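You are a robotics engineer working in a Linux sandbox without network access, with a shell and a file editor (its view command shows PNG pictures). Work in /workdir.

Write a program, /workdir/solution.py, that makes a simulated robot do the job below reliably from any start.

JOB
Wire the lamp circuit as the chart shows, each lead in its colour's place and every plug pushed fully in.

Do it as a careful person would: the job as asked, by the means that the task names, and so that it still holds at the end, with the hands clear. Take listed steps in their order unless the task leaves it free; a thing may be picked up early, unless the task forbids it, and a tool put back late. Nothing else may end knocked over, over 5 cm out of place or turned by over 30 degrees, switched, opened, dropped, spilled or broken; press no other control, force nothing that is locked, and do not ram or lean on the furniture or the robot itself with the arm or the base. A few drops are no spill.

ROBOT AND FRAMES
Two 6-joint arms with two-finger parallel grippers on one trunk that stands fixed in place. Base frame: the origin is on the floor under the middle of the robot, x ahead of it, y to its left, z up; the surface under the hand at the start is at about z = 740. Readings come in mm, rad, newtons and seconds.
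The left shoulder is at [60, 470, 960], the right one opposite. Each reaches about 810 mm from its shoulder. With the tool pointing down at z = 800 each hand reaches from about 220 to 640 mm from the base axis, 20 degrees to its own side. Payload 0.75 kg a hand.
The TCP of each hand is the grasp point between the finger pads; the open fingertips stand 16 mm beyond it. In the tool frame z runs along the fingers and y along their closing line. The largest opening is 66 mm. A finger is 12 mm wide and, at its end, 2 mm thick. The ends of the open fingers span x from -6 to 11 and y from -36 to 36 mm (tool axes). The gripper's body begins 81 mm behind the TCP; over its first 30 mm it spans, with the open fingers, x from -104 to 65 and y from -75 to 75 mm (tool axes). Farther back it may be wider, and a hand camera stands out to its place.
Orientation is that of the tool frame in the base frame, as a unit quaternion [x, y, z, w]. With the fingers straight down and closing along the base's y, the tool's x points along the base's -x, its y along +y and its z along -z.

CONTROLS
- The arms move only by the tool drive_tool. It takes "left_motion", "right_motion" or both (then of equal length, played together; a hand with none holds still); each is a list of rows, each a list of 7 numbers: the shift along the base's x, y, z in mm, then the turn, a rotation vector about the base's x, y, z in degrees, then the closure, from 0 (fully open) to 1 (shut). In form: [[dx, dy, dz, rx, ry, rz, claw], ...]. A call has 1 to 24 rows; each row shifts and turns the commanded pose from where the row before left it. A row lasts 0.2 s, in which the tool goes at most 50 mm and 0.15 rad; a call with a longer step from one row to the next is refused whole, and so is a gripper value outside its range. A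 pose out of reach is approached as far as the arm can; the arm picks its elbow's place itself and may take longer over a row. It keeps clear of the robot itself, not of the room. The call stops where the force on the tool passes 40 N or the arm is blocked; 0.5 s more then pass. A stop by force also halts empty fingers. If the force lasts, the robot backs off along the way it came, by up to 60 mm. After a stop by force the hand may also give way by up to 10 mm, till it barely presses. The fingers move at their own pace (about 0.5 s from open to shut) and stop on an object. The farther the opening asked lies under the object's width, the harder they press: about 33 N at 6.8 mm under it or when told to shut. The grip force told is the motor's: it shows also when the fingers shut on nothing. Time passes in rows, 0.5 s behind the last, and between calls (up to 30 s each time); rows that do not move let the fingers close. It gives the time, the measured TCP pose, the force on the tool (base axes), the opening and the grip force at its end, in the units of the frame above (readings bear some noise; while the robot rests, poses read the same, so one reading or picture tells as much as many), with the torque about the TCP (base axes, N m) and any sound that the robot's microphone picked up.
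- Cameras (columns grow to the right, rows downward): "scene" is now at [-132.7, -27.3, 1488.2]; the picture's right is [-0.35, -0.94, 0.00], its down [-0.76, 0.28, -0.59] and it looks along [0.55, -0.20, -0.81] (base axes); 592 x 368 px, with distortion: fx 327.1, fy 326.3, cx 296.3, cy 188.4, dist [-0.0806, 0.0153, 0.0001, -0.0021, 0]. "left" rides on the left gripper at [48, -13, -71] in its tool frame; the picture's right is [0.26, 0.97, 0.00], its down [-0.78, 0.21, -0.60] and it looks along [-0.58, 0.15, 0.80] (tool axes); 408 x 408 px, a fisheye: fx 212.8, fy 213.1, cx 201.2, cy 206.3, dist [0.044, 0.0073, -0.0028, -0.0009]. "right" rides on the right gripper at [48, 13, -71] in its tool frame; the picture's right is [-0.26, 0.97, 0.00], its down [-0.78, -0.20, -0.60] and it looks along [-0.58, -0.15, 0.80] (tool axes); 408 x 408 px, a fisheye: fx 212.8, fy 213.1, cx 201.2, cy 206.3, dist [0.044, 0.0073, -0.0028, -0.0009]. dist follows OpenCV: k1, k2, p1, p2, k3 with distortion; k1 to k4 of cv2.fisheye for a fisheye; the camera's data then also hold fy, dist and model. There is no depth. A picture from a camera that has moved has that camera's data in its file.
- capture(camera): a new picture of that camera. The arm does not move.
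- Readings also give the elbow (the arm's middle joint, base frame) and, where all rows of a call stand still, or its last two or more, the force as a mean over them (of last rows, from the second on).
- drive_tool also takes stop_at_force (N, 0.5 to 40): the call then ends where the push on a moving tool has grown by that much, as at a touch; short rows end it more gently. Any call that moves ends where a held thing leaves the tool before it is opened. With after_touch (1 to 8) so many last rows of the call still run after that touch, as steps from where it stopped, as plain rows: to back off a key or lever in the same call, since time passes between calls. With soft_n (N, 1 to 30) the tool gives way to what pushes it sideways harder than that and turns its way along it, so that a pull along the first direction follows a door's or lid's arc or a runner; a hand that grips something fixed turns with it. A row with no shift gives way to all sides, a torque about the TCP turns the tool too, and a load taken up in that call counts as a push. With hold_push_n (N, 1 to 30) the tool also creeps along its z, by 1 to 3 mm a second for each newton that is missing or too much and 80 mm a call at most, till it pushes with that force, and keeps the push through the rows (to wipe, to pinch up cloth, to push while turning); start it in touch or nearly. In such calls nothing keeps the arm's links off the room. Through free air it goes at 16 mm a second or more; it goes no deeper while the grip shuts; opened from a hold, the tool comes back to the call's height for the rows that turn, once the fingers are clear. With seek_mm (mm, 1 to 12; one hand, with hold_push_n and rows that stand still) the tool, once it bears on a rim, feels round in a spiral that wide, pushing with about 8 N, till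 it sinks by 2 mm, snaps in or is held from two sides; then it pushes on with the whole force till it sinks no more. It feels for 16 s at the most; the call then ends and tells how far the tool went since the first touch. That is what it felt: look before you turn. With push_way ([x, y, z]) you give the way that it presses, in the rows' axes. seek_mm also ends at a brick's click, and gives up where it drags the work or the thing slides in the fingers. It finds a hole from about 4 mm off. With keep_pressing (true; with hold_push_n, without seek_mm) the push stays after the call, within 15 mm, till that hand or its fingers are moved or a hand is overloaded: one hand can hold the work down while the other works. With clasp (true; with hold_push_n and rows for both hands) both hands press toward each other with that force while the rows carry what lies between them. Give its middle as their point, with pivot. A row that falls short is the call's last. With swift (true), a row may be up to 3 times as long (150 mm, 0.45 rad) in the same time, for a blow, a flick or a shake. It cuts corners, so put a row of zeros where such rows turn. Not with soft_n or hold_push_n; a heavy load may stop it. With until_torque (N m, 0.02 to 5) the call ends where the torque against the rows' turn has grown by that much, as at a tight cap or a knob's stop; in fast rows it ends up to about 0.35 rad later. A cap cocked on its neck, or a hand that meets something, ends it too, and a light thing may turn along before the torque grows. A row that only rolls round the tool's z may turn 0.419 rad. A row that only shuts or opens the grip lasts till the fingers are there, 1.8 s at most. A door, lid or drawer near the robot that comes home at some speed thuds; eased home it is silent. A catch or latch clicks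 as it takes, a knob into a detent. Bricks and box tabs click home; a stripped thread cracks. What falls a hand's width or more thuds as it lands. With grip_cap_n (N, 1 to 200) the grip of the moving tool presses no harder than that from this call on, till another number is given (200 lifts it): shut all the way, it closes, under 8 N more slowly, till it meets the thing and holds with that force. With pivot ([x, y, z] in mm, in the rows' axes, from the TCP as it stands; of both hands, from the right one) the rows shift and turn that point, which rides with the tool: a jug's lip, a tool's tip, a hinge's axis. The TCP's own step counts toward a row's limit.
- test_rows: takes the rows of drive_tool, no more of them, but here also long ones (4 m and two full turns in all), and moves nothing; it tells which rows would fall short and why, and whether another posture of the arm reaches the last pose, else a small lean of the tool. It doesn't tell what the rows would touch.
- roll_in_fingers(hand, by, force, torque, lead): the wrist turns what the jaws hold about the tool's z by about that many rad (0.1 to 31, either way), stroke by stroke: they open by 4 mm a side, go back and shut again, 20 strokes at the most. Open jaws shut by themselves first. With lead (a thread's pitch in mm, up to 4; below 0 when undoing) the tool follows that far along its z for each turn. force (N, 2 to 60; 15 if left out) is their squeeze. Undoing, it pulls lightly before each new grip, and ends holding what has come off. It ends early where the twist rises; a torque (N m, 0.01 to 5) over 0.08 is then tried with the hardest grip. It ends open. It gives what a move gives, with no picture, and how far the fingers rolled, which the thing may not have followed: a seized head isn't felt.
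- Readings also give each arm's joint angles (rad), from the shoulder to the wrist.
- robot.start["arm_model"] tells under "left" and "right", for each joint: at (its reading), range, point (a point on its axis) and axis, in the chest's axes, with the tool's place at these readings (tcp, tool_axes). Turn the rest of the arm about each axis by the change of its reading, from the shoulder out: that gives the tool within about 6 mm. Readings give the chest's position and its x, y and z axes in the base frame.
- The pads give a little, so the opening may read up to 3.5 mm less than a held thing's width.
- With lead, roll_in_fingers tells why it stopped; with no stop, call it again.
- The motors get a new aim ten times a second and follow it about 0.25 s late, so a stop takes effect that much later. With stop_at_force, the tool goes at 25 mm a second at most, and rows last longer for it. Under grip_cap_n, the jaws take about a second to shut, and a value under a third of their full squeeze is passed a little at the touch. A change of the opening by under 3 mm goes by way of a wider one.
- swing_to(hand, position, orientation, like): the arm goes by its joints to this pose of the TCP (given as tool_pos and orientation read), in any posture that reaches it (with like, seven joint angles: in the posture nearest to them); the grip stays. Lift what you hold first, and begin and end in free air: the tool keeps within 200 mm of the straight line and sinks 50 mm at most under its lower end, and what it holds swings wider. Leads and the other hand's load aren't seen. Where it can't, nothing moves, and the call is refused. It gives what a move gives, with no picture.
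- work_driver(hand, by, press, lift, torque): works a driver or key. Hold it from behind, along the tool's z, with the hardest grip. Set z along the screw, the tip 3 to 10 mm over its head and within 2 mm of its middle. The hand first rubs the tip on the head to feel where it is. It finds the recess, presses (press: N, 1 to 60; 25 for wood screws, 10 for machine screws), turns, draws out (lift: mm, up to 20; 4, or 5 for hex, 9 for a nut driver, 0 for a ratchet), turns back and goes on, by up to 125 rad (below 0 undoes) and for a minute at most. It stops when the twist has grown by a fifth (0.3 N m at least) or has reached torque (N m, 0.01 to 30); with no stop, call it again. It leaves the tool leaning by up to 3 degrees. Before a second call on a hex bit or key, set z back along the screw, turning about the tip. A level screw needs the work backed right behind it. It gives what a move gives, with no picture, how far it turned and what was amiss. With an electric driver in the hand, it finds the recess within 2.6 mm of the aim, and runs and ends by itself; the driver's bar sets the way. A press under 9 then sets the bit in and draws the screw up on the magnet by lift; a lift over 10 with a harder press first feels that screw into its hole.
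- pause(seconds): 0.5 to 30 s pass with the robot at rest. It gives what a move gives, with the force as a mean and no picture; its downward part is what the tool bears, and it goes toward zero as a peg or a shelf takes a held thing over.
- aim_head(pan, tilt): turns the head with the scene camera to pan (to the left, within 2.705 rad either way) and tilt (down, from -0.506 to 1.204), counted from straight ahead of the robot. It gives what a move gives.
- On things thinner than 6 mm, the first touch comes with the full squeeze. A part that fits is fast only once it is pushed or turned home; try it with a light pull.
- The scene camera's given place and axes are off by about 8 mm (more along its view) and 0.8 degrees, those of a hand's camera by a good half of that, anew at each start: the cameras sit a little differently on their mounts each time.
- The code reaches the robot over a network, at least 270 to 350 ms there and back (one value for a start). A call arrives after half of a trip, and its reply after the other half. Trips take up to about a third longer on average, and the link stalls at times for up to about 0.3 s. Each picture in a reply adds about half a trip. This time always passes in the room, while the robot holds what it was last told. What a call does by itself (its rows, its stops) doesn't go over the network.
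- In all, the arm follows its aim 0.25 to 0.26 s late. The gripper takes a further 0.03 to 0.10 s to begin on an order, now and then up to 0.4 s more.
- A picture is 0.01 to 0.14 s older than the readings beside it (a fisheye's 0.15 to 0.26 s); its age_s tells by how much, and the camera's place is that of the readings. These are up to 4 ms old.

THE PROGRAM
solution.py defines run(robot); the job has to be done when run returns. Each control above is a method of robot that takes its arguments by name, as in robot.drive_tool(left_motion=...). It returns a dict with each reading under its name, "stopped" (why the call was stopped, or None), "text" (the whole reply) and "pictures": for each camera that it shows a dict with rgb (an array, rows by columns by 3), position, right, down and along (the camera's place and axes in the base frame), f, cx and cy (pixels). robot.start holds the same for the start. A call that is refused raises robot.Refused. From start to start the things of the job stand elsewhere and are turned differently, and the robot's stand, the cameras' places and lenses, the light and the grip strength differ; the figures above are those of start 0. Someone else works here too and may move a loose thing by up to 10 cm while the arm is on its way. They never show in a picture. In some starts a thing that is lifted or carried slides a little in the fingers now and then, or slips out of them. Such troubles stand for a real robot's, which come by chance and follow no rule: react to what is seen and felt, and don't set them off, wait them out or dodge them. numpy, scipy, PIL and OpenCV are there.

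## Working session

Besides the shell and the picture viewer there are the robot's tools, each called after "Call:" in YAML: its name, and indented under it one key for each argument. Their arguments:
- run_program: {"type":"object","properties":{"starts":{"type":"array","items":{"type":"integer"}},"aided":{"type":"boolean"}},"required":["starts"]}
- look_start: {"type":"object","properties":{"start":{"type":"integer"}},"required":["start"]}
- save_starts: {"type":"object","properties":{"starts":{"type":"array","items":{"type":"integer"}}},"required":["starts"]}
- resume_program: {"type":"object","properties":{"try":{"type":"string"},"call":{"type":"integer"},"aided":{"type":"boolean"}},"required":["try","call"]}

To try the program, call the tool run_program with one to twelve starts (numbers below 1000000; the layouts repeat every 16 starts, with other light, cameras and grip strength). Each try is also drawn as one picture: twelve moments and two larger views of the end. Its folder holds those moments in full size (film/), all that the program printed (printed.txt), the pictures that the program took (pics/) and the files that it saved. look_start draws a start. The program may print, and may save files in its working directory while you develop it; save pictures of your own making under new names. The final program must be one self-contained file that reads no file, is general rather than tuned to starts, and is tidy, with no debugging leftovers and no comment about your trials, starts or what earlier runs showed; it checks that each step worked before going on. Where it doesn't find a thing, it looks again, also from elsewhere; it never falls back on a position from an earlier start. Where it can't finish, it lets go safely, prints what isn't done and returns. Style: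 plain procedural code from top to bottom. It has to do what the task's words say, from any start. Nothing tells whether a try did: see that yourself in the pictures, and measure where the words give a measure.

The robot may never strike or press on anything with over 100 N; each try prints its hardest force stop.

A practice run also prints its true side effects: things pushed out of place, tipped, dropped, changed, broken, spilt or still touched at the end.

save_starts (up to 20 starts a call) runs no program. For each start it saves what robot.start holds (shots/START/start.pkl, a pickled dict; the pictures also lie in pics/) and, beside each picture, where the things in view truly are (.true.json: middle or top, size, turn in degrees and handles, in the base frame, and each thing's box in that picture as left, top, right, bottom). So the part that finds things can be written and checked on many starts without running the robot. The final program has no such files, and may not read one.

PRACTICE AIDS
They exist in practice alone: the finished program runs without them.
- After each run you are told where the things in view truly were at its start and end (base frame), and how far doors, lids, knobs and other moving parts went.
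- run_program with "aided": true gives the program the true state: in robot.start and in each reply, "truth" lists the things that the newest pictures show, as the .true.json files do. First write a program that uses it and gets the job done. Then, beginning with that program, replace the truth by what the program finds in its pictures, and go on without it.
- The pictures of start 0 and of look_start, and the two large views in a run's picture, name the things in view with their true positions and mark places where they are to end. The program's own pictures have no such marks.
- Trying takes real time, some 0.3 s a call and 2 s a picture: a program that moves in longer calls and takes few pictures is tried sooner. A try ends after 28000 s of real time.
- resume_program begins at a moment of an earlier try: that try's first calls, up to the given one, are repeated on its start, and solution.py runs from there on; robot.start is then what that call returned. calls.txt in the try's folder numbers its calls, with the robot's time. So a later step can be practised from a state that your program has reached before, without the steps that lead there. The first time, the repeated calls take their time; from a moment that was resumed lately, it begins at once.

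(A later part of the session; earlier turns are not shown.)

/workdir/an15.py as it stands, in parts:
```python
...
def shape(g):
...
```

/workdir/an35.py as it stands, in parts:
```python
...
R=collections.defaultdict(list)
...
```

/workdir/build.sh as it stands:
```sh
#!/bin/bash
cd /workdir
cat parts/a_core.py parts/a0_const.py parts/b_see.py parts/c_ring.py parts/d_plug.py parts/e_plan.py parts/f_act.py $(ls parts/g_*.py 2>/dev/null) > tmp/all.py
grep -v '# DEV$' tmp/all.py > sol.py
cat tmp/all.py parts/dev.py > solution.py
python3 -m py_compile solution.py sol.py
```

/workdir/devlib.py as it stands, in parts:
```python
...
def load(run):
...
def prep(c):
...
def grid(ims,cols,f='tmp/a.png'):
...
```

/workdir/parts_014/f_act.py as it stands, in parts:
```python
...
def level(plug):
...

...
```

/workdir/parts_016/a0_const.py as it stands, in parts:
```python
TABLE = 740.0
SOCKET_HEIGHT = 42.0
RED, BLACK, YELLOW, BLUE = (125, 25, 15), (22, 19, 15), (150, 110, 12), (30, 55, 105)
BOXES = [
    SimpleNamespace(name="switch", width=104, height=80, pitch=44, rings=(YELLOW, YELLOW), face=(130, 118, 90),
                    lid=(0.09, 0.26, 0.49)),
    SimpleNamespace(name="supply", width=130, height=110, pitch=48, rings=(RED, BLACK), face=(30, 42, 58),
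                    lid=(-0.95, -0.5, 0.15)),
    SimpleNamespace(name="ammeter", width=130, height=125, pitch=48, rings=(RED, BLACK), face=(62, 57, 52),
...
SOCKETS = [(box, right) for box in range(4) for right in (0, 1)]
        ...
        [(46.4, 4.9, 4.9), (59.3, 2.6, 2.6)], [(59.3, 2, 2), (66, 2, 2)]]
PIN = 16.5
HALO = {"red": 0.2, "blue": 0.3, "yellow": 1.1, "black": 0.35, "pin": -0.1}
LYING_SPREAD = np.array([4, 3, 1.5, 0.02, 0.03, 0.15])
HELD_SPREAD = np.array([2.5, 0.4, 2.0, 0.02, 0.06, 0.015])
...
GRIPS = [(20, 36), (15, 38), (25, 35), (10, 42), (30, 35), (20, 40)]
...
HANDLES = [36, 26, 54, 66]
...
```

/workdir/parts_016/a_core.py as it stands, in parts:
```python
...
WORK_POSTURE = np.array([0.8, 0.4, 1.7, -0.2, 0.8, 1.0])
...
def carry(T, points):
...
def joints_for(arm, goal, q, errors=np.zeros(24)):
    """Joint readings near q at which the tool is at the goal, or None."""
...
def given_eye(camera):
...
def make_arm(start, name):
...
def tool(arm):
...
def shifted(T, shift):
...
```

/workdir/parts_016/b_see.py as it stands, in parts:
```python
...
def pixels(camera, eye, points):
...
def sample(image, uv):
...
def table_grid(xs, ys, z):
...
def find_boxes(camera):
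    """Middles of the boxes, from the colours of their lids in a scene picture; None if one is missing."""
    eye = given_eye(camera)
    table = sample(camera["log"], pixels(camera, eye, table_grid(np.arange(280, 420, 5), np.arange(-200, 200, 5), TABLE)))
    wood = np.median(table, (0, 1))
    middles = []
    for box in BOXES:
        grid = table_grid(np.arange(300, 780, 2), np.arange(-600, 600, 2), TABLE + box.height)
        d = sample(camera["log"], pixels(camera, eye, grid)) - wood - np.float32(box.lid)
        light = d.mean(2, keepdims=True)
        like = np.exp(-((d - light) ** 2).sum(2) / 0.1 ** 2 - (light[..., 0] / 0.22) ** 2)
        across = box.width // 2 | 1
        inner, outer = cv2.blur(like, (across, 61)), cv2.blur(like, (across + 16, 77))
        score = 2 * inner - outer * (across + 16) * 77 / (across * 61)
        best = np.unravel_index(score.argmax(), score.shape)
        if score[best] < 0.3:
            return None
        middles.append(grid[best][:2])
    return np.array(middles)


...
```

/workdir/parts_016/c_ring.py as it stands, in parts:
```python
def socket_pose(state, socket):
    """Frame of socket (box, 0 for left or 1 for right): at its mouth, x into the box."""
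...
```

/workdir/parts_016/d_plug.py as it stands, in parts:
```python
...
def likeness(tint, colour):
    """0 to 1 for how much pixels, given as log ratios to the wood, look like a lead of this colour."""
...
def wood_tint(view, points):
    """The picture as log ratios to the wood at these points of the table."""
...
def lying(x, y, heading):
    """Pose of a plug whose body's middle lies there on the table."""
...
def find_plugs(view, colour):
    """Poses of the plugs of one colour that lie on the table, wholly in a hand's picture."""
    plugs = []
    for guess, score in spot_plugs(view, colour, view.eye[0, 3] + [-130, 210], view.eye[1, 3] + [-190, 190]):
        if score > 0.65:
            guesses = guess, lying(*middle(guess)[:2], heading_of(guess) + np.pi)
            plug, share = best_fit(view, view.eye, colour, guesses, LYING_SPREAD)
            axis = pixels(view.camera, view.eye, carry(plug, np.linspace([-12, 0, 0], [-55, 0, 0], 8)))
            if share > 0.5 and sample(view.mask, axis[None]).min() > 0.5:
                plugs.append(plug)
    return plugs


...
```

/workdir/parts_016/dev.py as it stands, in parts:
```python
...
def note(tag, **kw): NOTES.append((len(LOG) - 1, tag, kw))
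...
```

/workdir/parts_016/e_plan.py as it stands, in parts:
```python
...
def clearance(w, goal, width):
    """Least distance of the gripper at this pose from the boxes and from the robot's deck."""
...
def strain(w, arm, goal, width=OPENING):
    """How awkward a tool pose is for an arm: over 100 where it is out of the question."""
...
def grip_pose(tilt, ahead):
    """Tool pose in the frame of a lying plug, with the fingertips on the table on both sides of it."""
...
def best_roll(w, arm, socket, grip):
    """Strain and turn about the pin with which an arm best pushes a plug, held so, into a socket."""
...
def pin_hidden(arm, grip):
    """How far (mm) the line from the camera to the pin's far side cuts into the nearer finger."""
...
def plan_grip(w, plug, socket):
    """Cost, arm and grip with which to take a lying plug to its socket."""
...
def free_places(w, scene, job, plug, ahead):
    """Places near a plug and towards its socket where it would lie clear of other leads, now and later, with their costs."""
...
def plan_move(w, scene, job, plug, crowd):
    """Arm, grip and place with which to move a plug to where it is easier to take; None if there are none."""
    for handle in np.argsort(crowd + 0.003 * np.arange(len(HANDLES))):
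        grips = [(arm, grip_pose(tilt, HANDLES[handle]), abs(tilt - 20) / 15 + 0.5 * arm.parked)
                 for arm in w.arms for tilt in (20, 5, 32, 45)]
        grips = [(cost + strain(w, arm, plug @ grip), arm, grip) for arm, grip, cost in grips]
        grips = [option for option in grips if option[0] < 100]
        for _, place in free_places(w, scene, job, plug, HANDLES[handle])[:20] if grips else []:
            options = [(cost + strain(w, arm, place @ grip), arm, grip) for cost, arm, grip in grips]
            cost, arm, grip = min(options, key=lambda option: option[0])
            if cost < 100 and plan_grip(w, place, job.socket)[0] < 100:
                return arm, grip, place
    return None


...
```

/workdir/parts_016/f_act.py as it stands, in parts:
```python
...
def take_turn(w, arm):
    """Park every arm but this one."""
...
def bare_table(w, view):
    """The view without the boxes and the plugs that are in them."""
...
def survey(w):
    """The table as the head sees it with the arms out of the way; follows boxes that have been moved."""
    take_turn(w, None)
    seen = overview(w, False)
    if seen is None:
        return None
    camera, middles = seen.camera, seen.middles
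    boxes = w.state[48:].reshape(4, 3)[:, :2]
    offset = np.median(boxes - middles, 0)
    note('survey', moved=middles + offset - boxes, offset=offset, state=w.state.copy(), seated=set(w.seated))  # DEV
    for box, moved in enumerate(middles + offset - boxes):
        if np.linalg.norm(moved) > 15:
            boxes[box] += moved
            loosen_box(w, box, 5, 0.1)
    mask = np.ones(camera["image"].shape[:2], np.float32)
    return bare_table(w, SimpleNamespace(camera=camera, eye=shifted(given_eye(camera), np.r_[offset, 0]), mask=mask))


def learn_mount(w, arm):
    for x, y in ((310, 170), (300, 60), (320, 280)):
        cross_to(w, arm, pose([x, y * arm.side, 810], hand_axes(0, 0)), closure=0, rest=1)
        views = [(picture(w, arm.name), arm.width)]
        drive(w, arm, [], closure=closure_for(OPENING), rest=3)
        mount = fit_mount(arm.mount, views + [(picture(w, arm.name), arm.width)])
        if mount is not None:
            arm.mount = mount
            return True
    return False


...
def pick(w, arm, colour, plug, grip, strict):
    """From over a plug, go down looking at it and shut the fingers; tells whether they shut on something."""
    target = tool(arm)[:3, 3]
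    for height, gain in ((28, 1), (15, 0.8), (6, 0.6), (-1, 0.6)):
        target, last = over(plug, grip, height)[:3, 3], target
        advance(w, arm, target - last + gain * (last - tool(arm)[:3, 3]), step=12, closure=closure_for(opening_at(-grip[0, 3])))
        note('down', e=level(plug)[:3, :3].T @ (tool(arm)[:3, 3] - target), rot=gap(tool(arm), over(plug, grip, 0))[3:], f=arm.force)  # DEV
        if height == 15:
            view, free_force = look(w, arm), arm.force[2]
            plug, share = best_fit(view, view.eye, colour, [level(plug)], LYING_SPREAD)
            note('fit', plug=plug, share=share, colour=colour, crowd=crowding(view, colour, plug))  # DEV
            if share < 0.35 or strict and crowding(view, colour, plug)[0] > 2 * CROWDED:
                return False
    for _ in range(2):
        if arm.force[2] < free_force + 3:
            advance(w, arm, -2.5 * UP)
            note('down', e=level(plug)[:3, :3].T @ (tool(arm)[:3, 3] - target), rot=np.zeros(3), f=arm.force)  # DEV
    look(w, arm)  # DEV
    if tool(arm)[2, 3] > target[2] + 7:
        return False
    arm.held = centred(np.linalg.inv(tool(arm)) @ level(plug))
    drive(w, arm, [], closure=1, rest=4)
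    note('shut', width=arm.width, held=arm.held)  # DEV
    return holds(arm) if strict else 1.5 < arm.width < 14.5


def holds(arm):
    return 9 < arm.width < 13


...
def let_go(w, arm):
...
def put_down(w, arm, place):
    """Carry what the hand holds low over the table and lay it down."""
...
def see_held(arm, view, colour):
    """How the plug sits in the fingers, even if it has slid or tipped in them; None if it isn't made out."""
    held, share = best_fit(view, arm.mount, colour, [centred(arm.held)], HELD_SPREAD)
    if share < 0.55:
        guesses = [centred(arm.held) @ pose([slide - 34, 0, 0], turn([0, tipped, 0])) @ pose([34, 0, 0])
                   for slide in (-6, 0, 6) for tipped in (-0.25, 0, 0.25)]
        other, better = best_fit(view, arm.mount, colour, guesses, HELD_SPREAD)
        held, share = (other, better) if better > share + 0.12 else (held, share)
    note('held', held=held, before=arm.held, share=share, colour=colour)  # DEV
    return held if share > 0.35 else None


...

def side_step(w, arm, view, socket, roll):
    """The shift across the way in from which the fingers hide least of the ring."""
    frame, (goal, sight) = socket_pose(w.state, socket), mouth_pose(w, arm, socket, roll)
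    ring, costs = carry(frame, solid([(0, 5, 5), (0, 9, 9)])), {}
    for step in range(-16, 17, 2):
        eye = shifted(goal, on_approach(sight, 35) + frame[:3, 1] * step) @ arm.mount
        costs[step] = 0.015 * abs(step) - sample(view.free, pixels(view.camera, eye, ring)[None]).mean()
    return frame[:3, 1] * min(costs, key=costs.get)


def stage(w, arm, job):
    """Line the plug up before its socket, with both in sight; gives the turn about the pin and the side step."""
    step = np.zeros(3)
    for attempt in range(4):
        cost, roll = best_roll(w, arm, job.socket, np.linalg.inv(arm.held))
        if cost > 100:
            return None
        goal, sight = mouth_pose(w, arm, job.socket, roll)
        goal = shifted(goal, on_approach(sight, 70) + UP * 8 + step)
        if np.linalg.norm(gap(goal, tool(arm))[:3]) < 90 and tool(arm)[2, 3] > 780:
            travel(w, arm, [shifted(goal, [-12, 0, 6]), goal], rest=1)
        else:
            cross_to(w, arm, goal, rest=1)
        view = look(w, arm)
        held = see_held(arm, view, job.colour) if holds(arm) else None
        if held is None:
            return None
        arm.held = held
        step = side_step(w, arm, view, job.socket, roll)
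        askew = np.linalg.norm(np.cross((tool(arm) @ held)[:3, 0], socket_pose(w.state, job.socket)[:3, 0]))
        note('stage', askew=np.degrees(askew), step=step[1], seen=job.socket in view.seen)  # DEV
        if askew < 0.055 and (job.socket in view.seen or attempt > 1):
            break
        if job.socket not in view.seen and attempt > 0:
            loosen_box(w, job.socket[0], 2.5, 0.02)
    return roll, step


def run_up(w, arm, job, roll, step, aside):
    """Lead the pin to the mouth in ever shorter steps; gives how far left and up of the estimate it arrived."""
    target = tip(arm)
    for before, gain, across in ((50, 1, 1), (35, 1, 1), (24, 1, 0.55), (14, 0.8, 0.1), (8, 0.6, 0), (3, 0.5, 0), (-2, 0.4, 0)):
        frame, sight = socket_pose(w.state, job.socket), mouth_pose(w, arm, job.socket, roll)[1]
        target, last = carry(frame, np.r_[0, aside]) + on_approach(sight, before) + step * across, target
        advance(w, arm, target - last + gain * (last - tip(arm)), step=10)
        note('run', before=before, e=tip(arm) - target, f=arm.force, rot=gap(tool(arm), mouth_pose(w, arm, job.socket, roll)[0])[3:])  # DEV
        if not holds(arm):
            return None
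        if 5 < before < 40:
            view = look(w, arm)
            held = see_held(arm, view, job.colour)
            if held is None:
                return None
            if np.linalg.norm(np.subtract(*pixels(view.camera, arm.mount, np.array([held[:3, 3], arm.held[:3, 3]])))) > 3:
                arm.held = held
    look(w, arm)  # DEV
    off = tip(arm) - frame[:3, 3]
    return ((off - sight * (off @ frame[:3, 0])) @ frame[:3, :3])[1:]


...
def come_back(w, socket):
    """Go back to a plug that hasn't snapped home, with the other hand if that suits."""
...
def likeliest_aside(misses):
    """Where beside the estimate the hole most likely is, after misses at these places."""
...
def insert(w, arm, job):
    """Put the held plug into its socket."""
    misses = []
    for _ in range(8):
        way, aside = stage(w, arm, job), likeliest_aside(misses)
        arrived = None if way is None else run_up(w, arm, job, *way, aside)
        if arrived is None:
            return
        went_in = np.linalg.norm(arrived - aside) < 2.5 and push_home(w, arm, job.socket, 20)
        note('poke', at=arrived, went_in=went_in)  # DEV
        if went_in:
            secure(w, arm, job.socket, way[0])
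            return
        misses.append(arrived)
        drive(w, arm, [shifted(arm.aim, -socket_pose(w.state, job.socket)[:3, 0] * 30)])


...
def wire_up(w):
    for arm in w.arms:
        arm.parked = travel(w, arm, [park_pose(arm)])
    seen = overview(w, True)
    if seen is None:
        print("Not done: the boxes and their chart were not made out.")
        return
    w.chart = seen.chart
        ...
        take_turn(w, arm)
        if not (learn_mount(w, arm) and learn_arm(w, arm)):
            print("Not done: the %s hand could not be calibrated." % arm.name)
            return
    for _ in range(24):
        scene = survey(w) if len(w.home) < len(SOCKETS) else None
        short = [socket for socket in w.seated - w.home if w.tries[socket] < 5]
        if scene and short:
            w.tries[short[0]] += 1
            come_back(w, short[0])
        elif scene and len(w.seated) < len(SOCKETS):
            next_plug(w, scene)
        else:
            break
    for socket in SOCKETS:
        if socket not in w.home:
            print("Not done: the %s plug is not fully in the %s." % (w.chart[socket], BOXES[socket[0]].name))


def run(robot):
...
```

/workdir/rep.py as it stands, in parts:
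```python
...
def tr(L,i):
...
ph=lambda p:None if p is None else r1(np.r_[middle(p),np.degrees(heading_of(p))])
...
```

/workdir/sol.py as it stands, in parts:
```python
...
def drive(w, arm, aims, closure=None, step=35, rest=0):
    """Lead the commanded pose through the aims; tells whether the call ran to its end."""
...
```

```bash
cd /workdir && cat >> an35.py <<'E'
bad=sorted(R[(3,1),True],key=lambda r:r[2])[:9];print([(round(b[2],2),b[4:]) for b in bad])
ims=[]
for b in bad[:6]:
    L,N=load('runs/'+b[4].join(['','']) if 0 else 'runs/'+b[4]);i=b[5];k=[k for j,t,k in N if j==i and t=='survey'][0]
    cam=prep(L[i][2]['pictures']['scene']);eye=shifted(given_eye(cam),np.r_[k['offset'],0])
    uv=pixels(cam,eye,carry(socket_pose(k['state'],(3,1)),[[0,0,0],[-30,0,0],[-44,0,0]]));c=uv[1].astype(int)
    im=cv2.resize(cam['rgb'][c[1]-30:c[1]+30,c[0]-30:c[0]+30],None,fx=5,fy=5)
    for p in uv:cv2.circle(im,tuple(((p-c+30.5)*5).astype(int)),2,(255,0,255),-1)
    ims.append(im);print(k['moved'][3],k['state'][57:])
grid(ims,3)
E
python3 an35.py | tail -7
```

```text
[(np.float64(0.02), ('016_start12', 297)), (np.float64(0.02), ('016_start12', 333)), (np.float64(0.02), ('016_start12', 279)), (np.float64(0.02), ('016_start12', 369)), (np.float64(0.26), ('016_start10', 392)), (np.float64(0.27), ('016_start5', 363)), (np.float64(0.27), ('016_start5', 326)), (np.float64(0.28), ('016_start5', 290)), (np.float64(0.29), ('016_start2', 365))]
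[ 5.07 -7.19] [532.99 -89.75   0.04]
[ 4.96 -7.09] [532.8  -89.53   0.04]
[ 5.07 -7.19] [532.99 -89.75   0.04]
[ 4.96 -7.08] [532.82 -89.56   0.04]
[1.59 5.1 ] [ 607.5  -241.34    0.01]
[3.17 0.16] [ 557.26 -145.56    0.  ]
```

View /workdir/tmp/a.png

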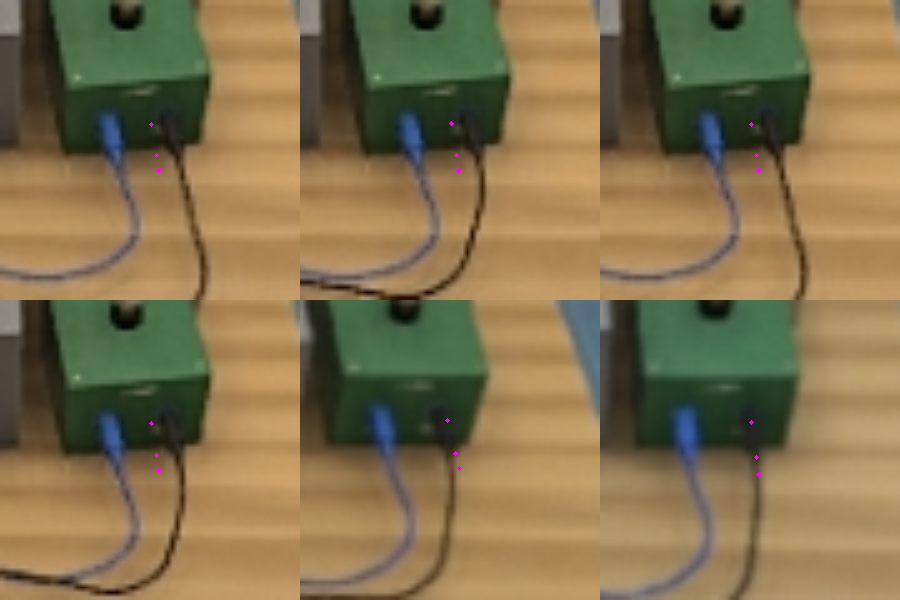

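```bash
cd /workdir && cat > an35.py <<'E'
from rep import *
import glob,collections
def sticks_out(state, scene, socket):
    grid = carry(socket_pose(state, socket), table_grid(np.arange(-46, -30, 2), np.arange(-30, 31), 0))
    profile = gaussian_filter1d(sample(scene.camera["log"], pixels(scene.camera, scene.eye, grid)).mean(0), 1.5, axis=0)
    return (np.minimum(profile[:-20], profile[20:]) - profile[10:-10]).max()
R=collections.defaultdict(list)
for run in sorted(glob.glob('runs/016_*')+glob.glob('runs/015_*')):
    L,N=load(run)
    for i,t,k in N:
        if t=='survey' and (run[5:],i)!=('015_start1',611):
            cam=prep(L[i][2]['pictures']['scene'])
            v=SimpleNamespace(camera=cam,eye=shifted(given_eye(cam),np.r_[k['offset'],0]),mask=np.ones(cam['image'].shape[:2],np.float32))
            for s in SOCKETS:
                R[s,s in k['seated']].append((sticks_out(k['state'],v,s),run[5:],i))
for key in sorted(R):
    a=np.array([r[0] for r in R[key]]);print(key,len(a),np.percentile(a,[0,2,10,50,90,98,100]).round(2),(min if key[1] else max)(R[key])[1:])
E
python3 an35.py
```

```text
((0, 0), False) 102 [-0.05 -0.04 -0.03 -0.01  0.02  0.06  0.08] ('015_start7', 32)
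((0, 0), True) 162 [0.09 0.11 0.14 0.24 0.36 0.38 0.42] ('016_start1', 200)
((0, 1), False) 20 [-0.   -0.    0.    0.01  0.03  0.05  0.05] ('015_start2', 40)
((0, 1), True) 244 [0.1  0.12 0.14 0.2  0.24 0.27 0.28] ('015_start3', 126)
((1, 0), False) 75 [0.01 0.01 0.01 0.02 0.33 0.36 0.37] ('015_start15', 369)
((1, 0), True) 189 [0.11 0.12 0.14 0.2  0.31 0.34 0.36] ('016_start12', 333)
((1, 1), False) 226 [-0.02 -0.01 -0.01  0.01  0.02  0.03  0.06] ('016_start12', 244)
((1, 1), True) 38 [0.3  0.3  0.35 0.4  0.54 0.71 0.74] ('016_start10', 320)
((2, 0), False) 168 [-0.02 -0.01 -0.    0.01  0.02  0.02  0.05] ('016_start11', 235)
((2, 0), True) 96 [0.11 0.12 0.13 0.23 0.34 0.39 0.68] ('015_start2', 792)
((2, 1), False) 68 [0.   0.   0.01 0.01 0.03 0.03 0.04] ('016_start11', 126)
((2, 1), True) 196 [0.14 0.16 0.17 0.25 0.3  0.35 0.39] ('016_start10', 190)
((3, 0), False) 80 [0.   0.   0.01 0.01 0.02 0.03 0.04] ('016_start12', 165)
((3, 0), True) 184 [0.09 0.12 0.16 0.24 0.3  0.33 0.37] ('015_start4', 385)
((3, 1), False) 128 [-0.02 -0.01 -0.01  0.    0.02  0.05  0.05] ('016_start3', 188)
((3, 1), True) 136 [0.27 0.3  0.34 0.44 0.62 0.72 0.83] ('016_start5', 326)
```

```bash
cd /workdir && cat > an35.py <<'E'
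from rep import *
import glob,collections
CH={(0,0):'yellow',(0,1):'red',(1,0):'red',(1,1):'black',(2,0):'yellow',(2,1):'blue',(3,0):'blue',(3,1):'black'}
def sticks_out(state, scene, socket):
    colour=CH[socket]
    grid = carry(socket_pose(state, socket), table_grid(np.arange(-46, -30 if colour == "black" else -6, 2), np.arange(-30, 31), 0))
    tint = sample(wood_tint(scene, table_grid(np.arange(280, 420, 5), np.arange(-200, 200, 5), TABLE)), pixels(scene.camera, scene.eye, grid))
    profile = gaussian_filter1d((-tint.mean(2) if colour == "black" else likeness(tint, colour)).mean(0), 1.5)
    return (profile[10:-10] - np.maximum(profile[:-20], profile[20:])).max()
R=collections.defaultdict(list)
for run in sorted(glob.glob('runs/016_*')+glob.glob('runs/015_*')):
    L,N=load(run)
    for i,t,k in N:
        if t=='survey' and (run[5:],i)!=('015_start1',611):
            cam=prep(L[i][2]['pictures']['scene'])
            v=SimpleNamespace(camera=cam,eye=shifted(given_eye(cam),np.r_[k['offset'],0]),mask=np.ones(cam['image'].shape[:2],np.float32))
            for s in SOCKETS:
                R[s,s in k['seated']].append((sticks_out(k['state'],v,s),run[5:],i))
for key in sorted(R):
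    a=np.array([r[0] for r in R[key]]);print(key,len(a),np.percentile(a,[0,2,10,50,90,98,100]).round(2),(min if key[1] else max)(R[key])[1:])
E
python3 an35.py
```

```text
((0, 0), False) 102 [0.   0.   0.   0.   0.   0.   0.01] ('016_start12', 32)
((0, 0), True) 162 [0.27 0.29 0.48 0.61 0.7  0.76 0.79] ('016_start12', 333)
((0, 1), False) 20 [0. 0. 0. 0. 0. 0. 0.] ('016_start9', 36)
((0, 1), True) 244 [0.55 0.65 0.74 0.82 0.9  0.95 0.96] ('016_start1', 200)
((1, 0), False) 75 [0.   0.   0.   0.   0.81 0.83 0.85] ('015_start15', 247)
((1, 0), True) 189 [0.49 0.51 0.55 0.64 0.75 0.78 0.81] ('016_start10', 320)
((1, 1), False) 226 [-0.02 -0.02 -0.01  0.    0.01  0.03  0.04] ('016_start12', 244)
((1, 1), True) 38 [0.28 0.29 0.33 0.37 0.53 0.63 0.64] ('016_start5', 326)
((2, 0), False) 168 [0. 0. 0. 0. 0. 0. 0.] ('016_start9', 352)
((2, 0), True) 96 [0.19 0.37 0.4  0.44 0.58 0.66 0.67] ('016_start12', 369)
((2, 1), False) 68 [0. 0. 0. 0. 0. 0. 0.] ('016_start9', 261)
((2, 1), True) 196 [0.46 0.47 0.51 0.58 0.69 0.73 0.76] ('016_start10', 356)
((3, 0), False) 80 [0.   0.   0.   0.   0.01 0.01 0.02] ('015_start4', 201)
((3, 0), True) 184 [0.34 0.35 0.39 0.45 0.52 0.55 0.57] ('016_start14', 153)
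((3, 1), False) 128 [-0.02 -0.02 -0.01 -0.    0.01  0.04  0.05] ('016_start3', 188)
((3, 1), True) 136 [0.25 0.28 0.31 0.38 0.53 0.57 0.63] ('016_start10', 392)
```

```bash
cd /workdir && python3 rep.py 016_start9 2; python3 rep.py 016_start14 1; python3 pics_of.py 3 016_start9:143-149 016_start14:75-80
```

```text
== 2 144 blue (2, 1) False [280.0, 73.3, 746.0, 0.0]
 aim left None
  look 146 [(2, 0), (1, 1), (2, 1)] [429.8, 30.1] true tip [-121.2   39.7  -36. ] yaw 6 box [493.0, 51.0, -2.0]
 hover [280.2, 72.7, 744.5, 3.6] [0.0, 0.0, 0.0, 0.0]
  result 146 {'result': 'no way'}
 survey 149 [3.5, 1.4, -0.7, -0.9, 0.4, 0.9, -0.4, -2.9]
== 1 75 red (1, 0) False [418.0, 22.6, 746.0, 30.0]
 aim left ((20, np.float64(36.0)), None)
  look 77 [] [480.1, 29.6] true tip [-32.5   6.8 -36. ] yaw 30 box [550.0, 5.0, 0.0]
 hover None []
  result 77 {'result': 'no way'}
 survey 80 [-1.8, 3.7, -2.2, 2.1, 2.4, -2.1, 1.8, -6.6]
```

View /workdir/tmp/a.png

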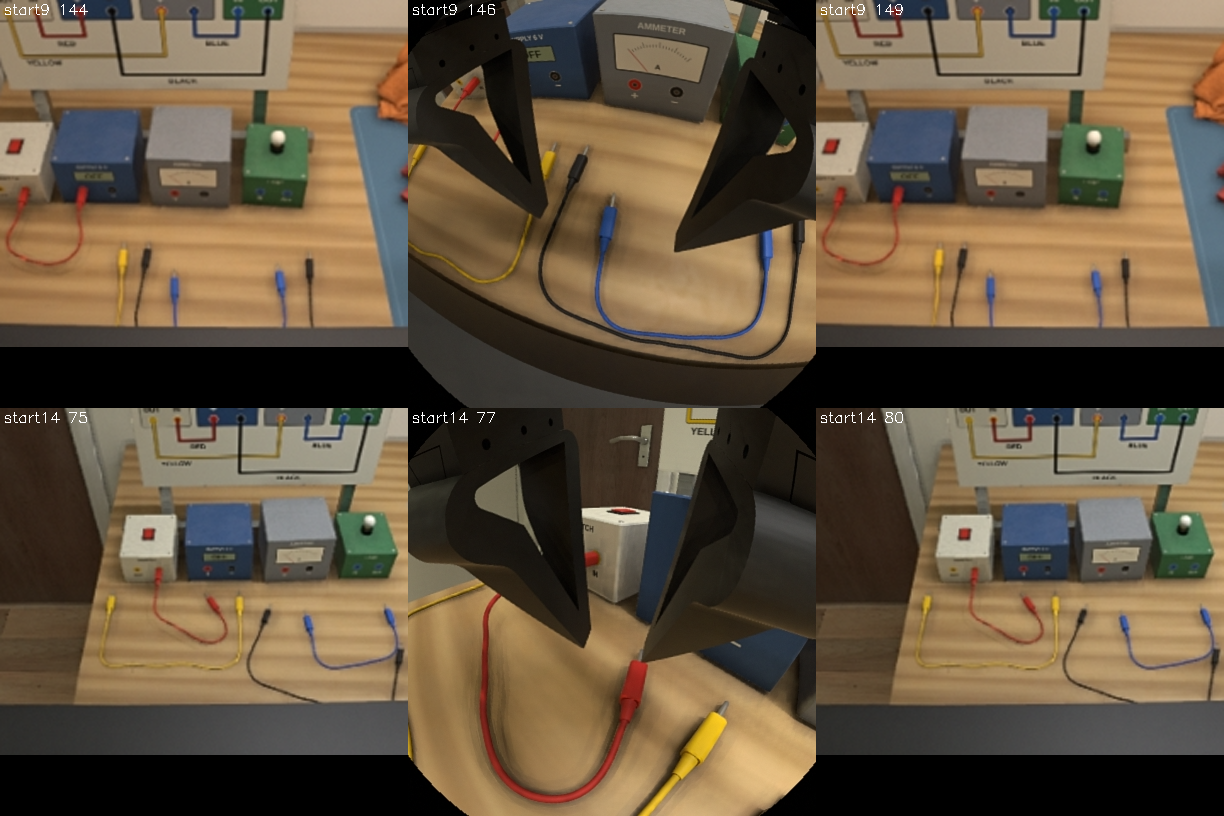

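```bash
cd /workdir && cat > an36.py <<'E'
from rep import *
L,N=load('runs/016_start9');k=[k for j,t,k in N if j==146 and t=='look'][0]
arms=[make_arm(L[0][2],n) for n in('left','right')]
w=SimpleNamespace(state=k['state'],arms=arms,seated=set(),missed=[])
for a,f in zip(arms,(0,24)):a.errors=w.state[f:f+24]
for y in (73,-100,200):
 for x in(250,265,280,295):
  for a in arms:
    out=[]
    for tilt in(-20,-10,0,5,10,15,20):
        g=lying(x,y,0)@grip_pose(tilt,36);q=joints_for(a,g,WORK_POSTURE,a.errors)
        out.append('%d:c%.0f s%.0f %s'%(tilt,clearance(w,g,25),strain(w,a,g),None if q is None else q[[2,4]].round(2)))
    print(x,y,a.name[0],' | '.join(out))
print(arms[0].limits)
import glob
for r in sorted(glob.glob('runs/01[2-6]_*')):
    L,N=load(r);T=tr(L,3) or tr(L,0)
    if T is None: continue
    T=T['things'] if isinstance(T,dict) else T
    print(r[5:],[t['centre'][:2] for t in T if t['name']=='ammeter'],sorted(t['centre'][0] for t in T if 'plug' in t['name'])[:3])
E
python3 an36.py
```

```text
250 73 l -20:c24 s0 [1.55 1.05] | -10:c15 s0 [1.64 0.91] | 0:c6 s1 [1.72 0.78] | 5:c0 s1000 [1.75 0.74] | 10:c-6 s1000 [1.78 0.7 ] | 15:c-14 s1000 [1.81 0.68] | 20:c-22 s1000 [1.83 0.68]
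250 73 r -20:c24 s1000 [0.48 1.55] | -10:c15 s4 [0.71 1.36] | 0:c6 s2 [0.85 1.23] | 5:c0 s1000 [0.9  1.18] | 10:c-6 s1000 [0.94 1.14] | 15:c-14 s1000 [0.98 1.11] | 20:c-22 s1000 [1.01 1.08]
265 73 l -20:c39 s0 [1.51 1.08] | -10:c21 s0 [1.6  0.93] | 0:c6 s1 [1.69 0.8 ] | 5:c0 s1000 [1.72 0.75] | 10:c-6 s1000 [1.75 0.71] | 15:c-14 s1000 [1.78 0.68] | 20:c-22 s1000 [1.81 0.67]
265 73 r -20:c39 s1000 None | -10:c21 s1000 [0.62 1.41] | 0:c6 s3 [0.79 1.26] | 5:c0 s1000 [0.85 1.2 ] | 10:c-6 s1000 [0.91 1.15] | 15:c-14 s1000 [0.95 1.12] | 20:c-22 s1000 [0.98 1.09]
280 73 l -20:c31 s0 [1.46 1.11] | -10:c36 s0 [1.56 0.95] | 0:c19 s0 [1.65 0.82] | 5:c11 s0 [1.69 0.76] | 10:c4 s2 [1.73 0.72] | 15:c-2 s1000 [1.76 0.69] | 20:c-8 s1000 [1.79 0.67]
280 73 r -20:c31 s1000 None | -10:c36 s1000 [0.52 1.46] | 0:c19 s3 [0.73 1.29] | 5:c11 s2 [0.8  1.22] | 10:c4 s3 [0.86 1.17] | 15:c-2 s1000 [0.91 1.13] | 20:c-8 s1000 [0.95 1.1 ]
295 73 l -20:c16 s0 [1.41 1.14] | -10:c25 s0 [1.52 0.98] | 0:c34 s0 [1.62 0.84] | 5:c26 s0 [1.66 0.78] | 10:c19 s0 [1.7  0.73] | 15:c13 s0 [1.73 0.69] | 20:c7 s0 [1.76 0.67]
295 73 r -20:c16 s1000 None | -10:c25 s1000 [0.33 1.56] | 0:c34 s5 [0.65 1.33] | 5:c26 s3 [0.74 1.25] | 10:c19 s2 [0.81 1.19] | 15:c13 s1 [0.87 1.14] | 20:c7 s1 [0.91 1.1 ]
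250 -100 l -20:c24 s1000 None | -10:c15 s1000 None | 0:c6 s1000 [0.49 1.41] | 5:c0 s1000 [0.59 1.34] | 10:c-6 s1000 [0.66 1.28] | 15:c-14 s1000 [0.71 1.24] | 20:c-22 s1000 [0.75 1.21]
250 -100 r -20:c24 s0 [1.67 1.01] | -10:c15 s0 [1.76 0.85] | 0:c6 s1 [1.84 0.73] | 5:c0 s1000 [1.87 0.68] | 10:c-6 s1000 [1.9  0.64] | 15:c-14 s1000 [1.93 0.62] | 20:c-22 s1000 [1.95 0.62]
265 -100 l -20:c39 s1000 None | -10:c21 s1000 None | 0:c6 s1000 [0.34 1.48] | 5:c0 s1000 [0.5  1.38] | 10:c-6 s1000 [0.6  1.31] | 15:c-14 s1000 [0.66 1.25] | 20:c-22 s1000 [0.72 1.22]
265 -100 r -20:c39 s0 [1.63 1.03] | -10:c21 s0 [1.72 0.88] | 0:c6 s1 [1.81 0.74] | 5:c0 s1000 [1.84 0.69] | 10:c-6 s1000 [1.87 0.65] | 15:c-14 s1000 [1.9  0.62] | 20:c-22 s1000 [1.93 0.62]
280 -100 l -20:c30 s1000 None | -10:c36 s1000 None | 0:c19 s1000 None | 5:c11 s1000 [0.37 1.44] | 10:c4 s1000 [0.52 1.34] | 15:c-2 s1000 [0.6  1.28] | 20:c-8 s1000 [0.67 1.23]
280 -100 r -20:c30 s0 [1.58 1.06] | -10:c36 s0 [1.68 0.9 ] | 0:c19 s0 [1.77 0.76] | 5:c11 s0 [1.81 0.7 ] | 10:c4 s2 [1.85 0.66] | 15:c-2 s1000 [1.88 0.63] | 20:c-8 s1000 [1.91 0.61]
295 -100 l -20:c15 s1000 None | -10:c24 s1000 None | 0:c34 s1000 None | 5:c26 s1000 None | 10:c19 s1000 [0.4 1.4] | 15:c13 s1000 [0.53 1.31] | 20:c7 s1000 [0.61 1.25]
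295 -100 r -20:c15 s0 [1.53 1.09] | -10:c24 s0 [1.64 0.93] | 0:c34 s0 [1.74 0.78] | 5:c26 s0 [1.78 0.72] | 10:c19 s0 [1.82 0.67] | 15:c13 s0 [1.85 0.63] | 20:c7 s0 [1.88 0.61]
250 200 l -20:c24 s0 [2.02 0.86] | -10:c15 s0 [2.11 0.69] | 0:c6 s1 [2.19 0.54] | 5:c0 s1000 [2.23 0.48] | 10:c-6 s1000 [2.26 0.43] | 15:c-14 s1000 [2.29 0.42] | 20:c-22 s1000 [2.32 0.43]
250 200 r -20:c24 s1000 None | -10:c15 s1000 None | 0:c6 s1000 None | 5:c0 s1000 None | 10:c-6 s1000 None | 15:c-14 s1000 None | 20:c-22 s1000 None
265 200 l -20:c39 s0 [1.97 0.89] | -10:c21 s0 [2.07 0.71] | 0:c6 s1 [2.16 0.56] | 5:c0 s1000 [2.2  0.49] | 10:c-6 s1000 [2.23 0.44] | 15:c-14 s1000 [2.27 0.42] | 20:c-22 s1000 [2.29 0.42]
265 200 r -20:c39 s1000 None | -10:c21 s1000 None | 0:c6 s1000 None | 5:c0 s1000 None | 10:c-6 s1000 None | 15:c-14 s1000 None | 20:c-22 s1000 None
280 200 l -20:c38 s0 [1.93 0.91] | -10:c36 s0 [2.03 0.74] | 0:c19 s0 [2.12 0.57] | 5:c11 s0 [2.16 0.5 ] | 10:c4 s2 [2.2  0.45] | 15:c-2 s1000 [2.24 0.42] | 20:c-8 s1000 [2.27 0.42]
280 200 r -20:c38 s1000 None | -10:c36 s1000 None | 0:c19 s1000 None | 5:c11 s1000 None | 10:c4 s1000 None | 15:c-2 s1000 None | 20:c-8 s1000 None
295 200 l -20:c23 s0 [1.88 0.94] | -10:c32 s0 [1.99 0.76] | 0:c34 s0 [2.08 0.59] | 5:c26 s0 [2.13 0.52] | 10:c19 s0 [2.17 0.46] | 15:c13 s0 [2.21 0.42] | 20:c7 s1 [2.24 0.41]
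295 200 r -20:c23 s1000 None | -10:c32 s1000 None | 0:c34 s1000 None | 5:c26 s1000 None | 10:c19 s1000 None | 15:c13 s1000 None | 20:c7 s1000 None
[[-3.05  3.05]
 [-1.82  1.22]
 [ 0.03  3.11]
 [-3.05  3.05]
 [-1.83  2.2 ]
 [-3.05  3.05]]
012_start0 [] [326.0, 338.0, 356.0]
012_start1 [] [313.0, 355.0, 368.0]
012_start11 [] [314.0, 314.0, 339.0]
012_start12 [] [374.0, 382.0, 391.0]
012_start13 [[500.0, -100.0]] [298.0, 337.0, 342.0]
012_start14 [[546.0, -147.0]] [306.0, 325.0, 382.0]
012_start2 [] [429.0, 443.0, 447.0]
012_start3 [[493.0, -151.0]] [340.0, 348.0, 362.0]
012_start4 [] [336.0, 353.0, 354.0]
012_start6 [] [392.0, 410.0, 422.0]
012_start7 [[500.0, -150.0]] [283.0, 284.0, 360.0]
012_start9 [] [283.0, 294.0, 317.0]
013_start0 [] [326.0, 338.0, 356.0]
013_start15 [[493.0, -148.0]] [302.0, 306.0, 307.0]
013_start5 [] [365.0, 393.0, 395.0]
014_start0 [] [326.0, 338.0, 356.0]
014_start1 [] [313.0, 355.0, 368.0]
014_start14 [[546.0, -147.0]] [306.0, 325.0, 382.0]
014_start15 [[493.0, -148.0]] [302.0, 306.0, 307.0]
014_start5 [] [365.0, 393.0, 395.0]
014_start6 [] [392.0, 410.0, 422.0]
015_start0 [] [326.0, 338.0, 356.0]
015_start1 [] [313.0, 355.0, 368.0]
015_start15 [[493.0, -148.0]] [302.0, 306.0, 307.0]
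015_start2 [] [429.0, 443.0, 447.0]
015_start3 [[493.0, -151.0]] [340.0, 348.0, 362.0]
015_start4 [] [336.0, 353.0, 354.0]
015_start6 [] [392.0, 410.0, 422.0]
015_start7 [[500.0, -150.0]] [283.0, 284.0, 360.0]
016_start1 [] [313.0, 355.0, 368.0]
016_start10 [] [412.0, 445.0, 447.0]
016_start11 [] [314.0, 314.0, 339.0]
016_start12 [] [374.0, 382.0, 391.0]
016_start13 [[500.0, -100.0]] [298.0, 337.0, 342.0]
016_start14 [[546.0, -147.0]] [306.0, 325.0, 382.0]
016_start15 [[493.0, -148.0]] [302.0, 306.0, 307.0]
016_start2 [] [429.0, 443.0, 447.0]
016_start3 [[493.0, -151.0]] [340.0, 348.0, 362.0]
016_start5 [] [365.0, 393.0, 395.0]
016_start8 [] [410.0, 411.0, 413.0]
016_start9 [] [283.0, 294.0, 317.0]
```

```bash
cd /workdir && cat > an37.py <<'E'
from rep import *
CH={(0,0):'yellow',(0,1):'red',(1,0):'red',(1,1):'black',(2,0):'yellow',(2,1):'blue',(3,0):'blue',(3,1):'black'}
def world(run,i):
    L,N=load('runs/'+run);k=[k for j,t,k in N if j<=i and t=='survey'][-1];si=[j for j,t,k in N if j<=i and t=='survey'][-1]
    arms=[make_arm(L[0][2],n) for n in('left','right')]
    w=SimpleNamespace(state=k['state'].copy(),arms=arms,seated=k['seated'],missed=[],chart=CH,refuted=[],tries=dict.fromkeys(SOCKETS,0),cleared=[])
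    for a,f in zip(arms,(0,24)):
        a.errors=w.state[f:f+24];a.mount=[k for j,t,k in N if t=='look' and k['arm']==a.name][0]['mount']
    cam=prep(L[si][2]['pictures']['scene'])
    scene=bare_table(w,SimpleNamespace(camera=cam,eye=shifted(given_eye(cam),np.r_[k['offset'],0]),mask=np.ones(cam['image'].shape[:2],np.float32)))
    return L,N,w,scene
if __name__=='__main__':
    L,N,w,scene=world('016_start9',146)
    job=SimpleNamespace(colour='blue',socket=(2,1),plug=lying(280.2,72.7,.06))
    for c,p in free_places(w,scene,job,job.plug,36)[:8]:print(round(c,2),ph(p),plan_grip(w,p,job.socket)[0])
    for a in w.arms:
        for t in GRIPS:print(a.name,t,best_roll(w,a,(2,1),grip_pose(*t))[0],pin_hidden(a,grip_pose(*t)))
    print(plan_move(w,scene,job,job.plug,np.zeros(4)))
E
python3 an37.py
```

```text
0.47 [360.2, 32.7, 746.0, 0.0] 0.8469342426899751
0.51 [368.2, 32.7, 746.0, 0.0] 0.8580625466479812
0.52 [360.2, 24.7, 746.0, 0.0] 0.8461488655444944
0.56 [368.2, 24.7, 746.0, 0.0] 0.8461488655444944
0.59 [352.2, 16.7, 746.0, 0.0] 0.44698209910728726
0.62 [360.2, 16.7, 746.0, 0.0] 0.8461488655444944
0.63 [352.2, 24.7, 746.0, 0.0] 0.44698209910728726
0.66 [368.2, 16.7, 746.0, 0.0] 0.8461488655444944
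left (20, 36) 0.0 0.7148750374304296
left (15, 38) 0.1704697991831295 1.0529233293191531
left (25, 35) 0.0017044211000499724 0.8013113606600477
left (10, 42) 1.022254225603156 1.1816898226594983
left (30, 35) 0.10867791575328963 0.6881102765357099
left (20, 40) 0.0 0.9774769554131684
right (20, 36) 0.44698209910728726 0
right (15, 38) 0.523019529859357 0
right (25, 35) 0.4461488655444944 0
right (10, 42) 0.8458798688179167 0
right (30, 35) 0.3752432965473276 0
right (20, 40) 0.44444542543227616 0
None
```

```bash
cd /workdir && python3 - <<'E'
import re
def sub(f,a,b):
    s=open(f).read();assert s.count(a)==1,(f,a,s.count(a));open(f,'w').write(s.replace(a,b))
D='parts/d_plug.py';P='parts/e_plan.py';F='parts/f_act.py';C='parts/a0_const.py'
sub(D,"np.linspace([-12, 0, 0], [-55, 0, 0], 8)","np.linspace([-22, 0, 0], [-55, 0, 0], 8)")
sub(P,"for arm in w.arms for tilt in (20, 5, 32, 45)]","for arm in w.arms for tilt in (20, 5, 32, -10, 45)]")
sub(P,"""        for _, place in free_places(w, scene, job, plug, HANDLES[handle])[:20] if grips else []:
""","""        for _, place in free_places(w, scene, job, plug, HANDLES[handle])[:120] if grips else []:
""")
sub(F,"""    drive(w, arm, [], closure=1, rest=4)
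    note('shut',""","""    shut(w, arm)
    note('shut',""")
sub(F,"""    drive(w, arm, [], closure=1, rest=4)
    return arm.width > 9""","""    shut(w, arm)
    return arm.width > 9""")
sub(F,"""def holds(arm):""","""def shut(w, arm):
    if not drive(w, arm, [], closure=1, rest=4):
        drive(w, arm, [], rest=4)


def holds(arm):""")
sub(F,"if share < 0.55:","if share < 0.6:")
sub(F,"for tipped in (-0.25, 0, 0.25)]","for tipped in (-0.5, -0.25, 0, 0.25)]")
sub(F,'''def side_step(w, arm, view, socket, roll):''','''def side_step(w, arm, view, socket, roll, widest):''')
sub(F,"for step in range(-16, 17, 2):","for step in range(-widest, widest + 1, 2):")
sub(F,"def stage(w, arm, job):","def stage(w, arm, job, widest):")
sub(F,"side_step(w, arm, view, job.socket, roll)","side_step(w, arm, view, job.socket, roll, widest)")
sub(F,"""    for _ in range(8):
        way, aside = stage(w, arm, job), likeliest_aside(misses)
""","""    for widest in (12, 6, 2, 10, 6, 0, 16, 4):
        way, aside = stage(w, arm, job, widest), likeliest_aside(misses)
""")
sub(F,"carry(frame, np.r_[0, aside]) + on_approach","carry(frame, np.r_[0, aside + PIN_DROOP]) + on_approach")
sub(C,"PIN = 16.5\n","PIN = 16.5\nPIN_DROOP = np.array([0, 0.6])\n")
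sub(F,'''def learn_mount(w, arm):''','''def sticks_out(w, scene, socket):
    """Whether the head sees a plug of the chart's colour stand out from a socket."""
    colour = w.chart[socket]
    lengths = np.arange(-46, -30 if colour == "black" else -6, 2)
    grid = carry(socket_pose(w.state, socket), table_grid(lengths, np.arange(-30, 31), 0))
    tint = sample(wood_tint(scene, BARE_WOOD), pixels(scene.camera, scene.eye, grid))
    profile = gaussian_filter1d((-tint.mean(2) if colour == "black" else likeness(tint, colour)).mean(0), 1.5)
    return (profile[10:-10] - np.maximum(profile[:-20], profile[20:])).max() > 0.1


def learn_mount(w, arm):''')
sub('parts/b_see.py',"""    table = sample(camera["log"], pixels(camera, eye, table_grid(np.arange(280, 420, 5), np.arange(-200, 200, 5), TABLE)))
    wood = np.median(table, (0, 1))
""","""    wood = np.median(sample(camera["log"], pixels(camera, eye, BARE_WOOD)), (0, 1))
""")
sub(C,"SOCKET_HEIGHT = 42.0\n","BARE_WOOD = np.mgrid[280:420:5, -200:200:5, TABLE:TABLE + 1][..., 0].transpose(1, 2, 0)\nSOCKET_HEIGHT = 42.0\n")
sub(F,"""        scene = survey(w) if len(w.home) < len(SOCKETS) else None
        short = [socket for socket in w.seated - w.home if w.tries[socket] < 5]
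        if scene and short:
            w.tries[short[0]] += 1
            come_back(w, short[0])
        elif scene and len(w.seated) < len(SOCKETS):
""","""        scene = survey(w)
        if scene is None:
            break
        if len(w.home) == len(SOCKETS):
            w.seated = {socket for socket in SOCKETS if sticks_out(w, scene, socket)}
            w.home &= w.seated
            note('check', seated=set(w.seated))  # DEV
        short = [socket for socket in w.seated - w.home if w.tries[socket] < 5]
        if short:
            w.tries[short[0]] += 1
            come_back(w, short[0])
        elif len(w.seated) < len(SOCKETS):
""")
sub(F,"""    take_turn(w, None)
    survey(w)  # DEV""","""    take_turn(w, None)""")
E
./build.sh && python3 an37.py | tail -12 | cut -c1-150; python3 -c "
from sol import *
print(BARE_WOOD.shape,np.abs(BARE_WOOD-table_grid(np.arange(280, 420, 5), np.arange(-200, 200, 5), TABLE)).max())"; tail -5 parts/f_act.py
```

```text
       [   0.  ,    1.  ,    0.01,  341.  ],
       [   0.02,    0.01,   -1.  , 1106.9 ],
       [   0.  ,    0.  ,    0.  ,    1.  ]]), lag=array([0., 0., 0., 0., 0., 0.]), mount=array([[  0.26,  -0.78,  -0.57,  49.82],
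       [  0.97,   0.21,   0.16, -16.98],
       [ -0.  ,  -0.6 ,   0.8 , -71.91],
       [  0.  ,   0.  ,   0.  ,   1.  ]])), array([[ -1.  ,   0.  ,   0.09, -36.  ],
       [  0.  ,   1.  ,   0.  ,   0.  ],
       [ -0.09,   0.  ,  -1.  ,  10.59],
       [  0.  ,   0.  ,   0.  ,   1.  ]]), array([[  1. ,   0. ,   0. , 326.2],
       [  0. ,   1. ,   0. ,  32.7],
       [  0. ,   0. ,   1. , 746. ],
       [  0. ,   0. ,   0. ,   1. ]]))
(28, 80, 3) 0.0
def run(robot):
    w = SimpleNamespace(robot=robot, arms=[make_arm(robot.start, name) for name in ("left", "right")], snapped=False,
                        seated=set(), home=set(), refuted=[], missed=[], cleared=[], tries=dict.fromkeys(SOCKETS, 0))
    wire_up(w)
    take_turn(w, None)
```

```bash
cd /workdir && python3 - <<'E'
def sub(f,a,b):
    s=open(f).read();assert s.count(a)==1,(f,a,s.count(a));open(f,'w').write(s.replace(a,b))
F='parts/f_act.py'
sub(F,"""            break
    for socket in SOCKETS:
        if socket not in w.home:
            print("Not done: the %s plug is not fully in the %s." % (w.chart[socket], BOXES[socket[0]].name))
""","""            break
""")
sub(F,'print("Not done: the boxes and their chart were not made out.")','print("The boxes and their chart were not made out.")')
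sub(F,'print("Not done: the %s hand could not be calibrated." % arm.name)','print("The %s hand could not be calibrated." % arm.name)')
sub(F,"""    wire_up(w)
    take_turn(w, None)""","""    try:
        wire_up(w)
    except robot.Refused as refusal:
        print("The robot refused a call: %s" % refusal)
        for arm in w.arms:
            arm.aim = arm.read
            if arm.held is not None:
                put_down(w, arm, level(shifted(tool(arm) @ arm.held, [-50, 0, 0])))
                let_go(w, arm)
    take_turn(w, None)
    for box, right in sorted(set(SOCKETS) - w.home):
        print("Not done: no plug is fully in the %s socket of the %s." % (("left", "right")[right], BOXES[box].name))""")
E
./build.sh
```

```text
(no output)
```

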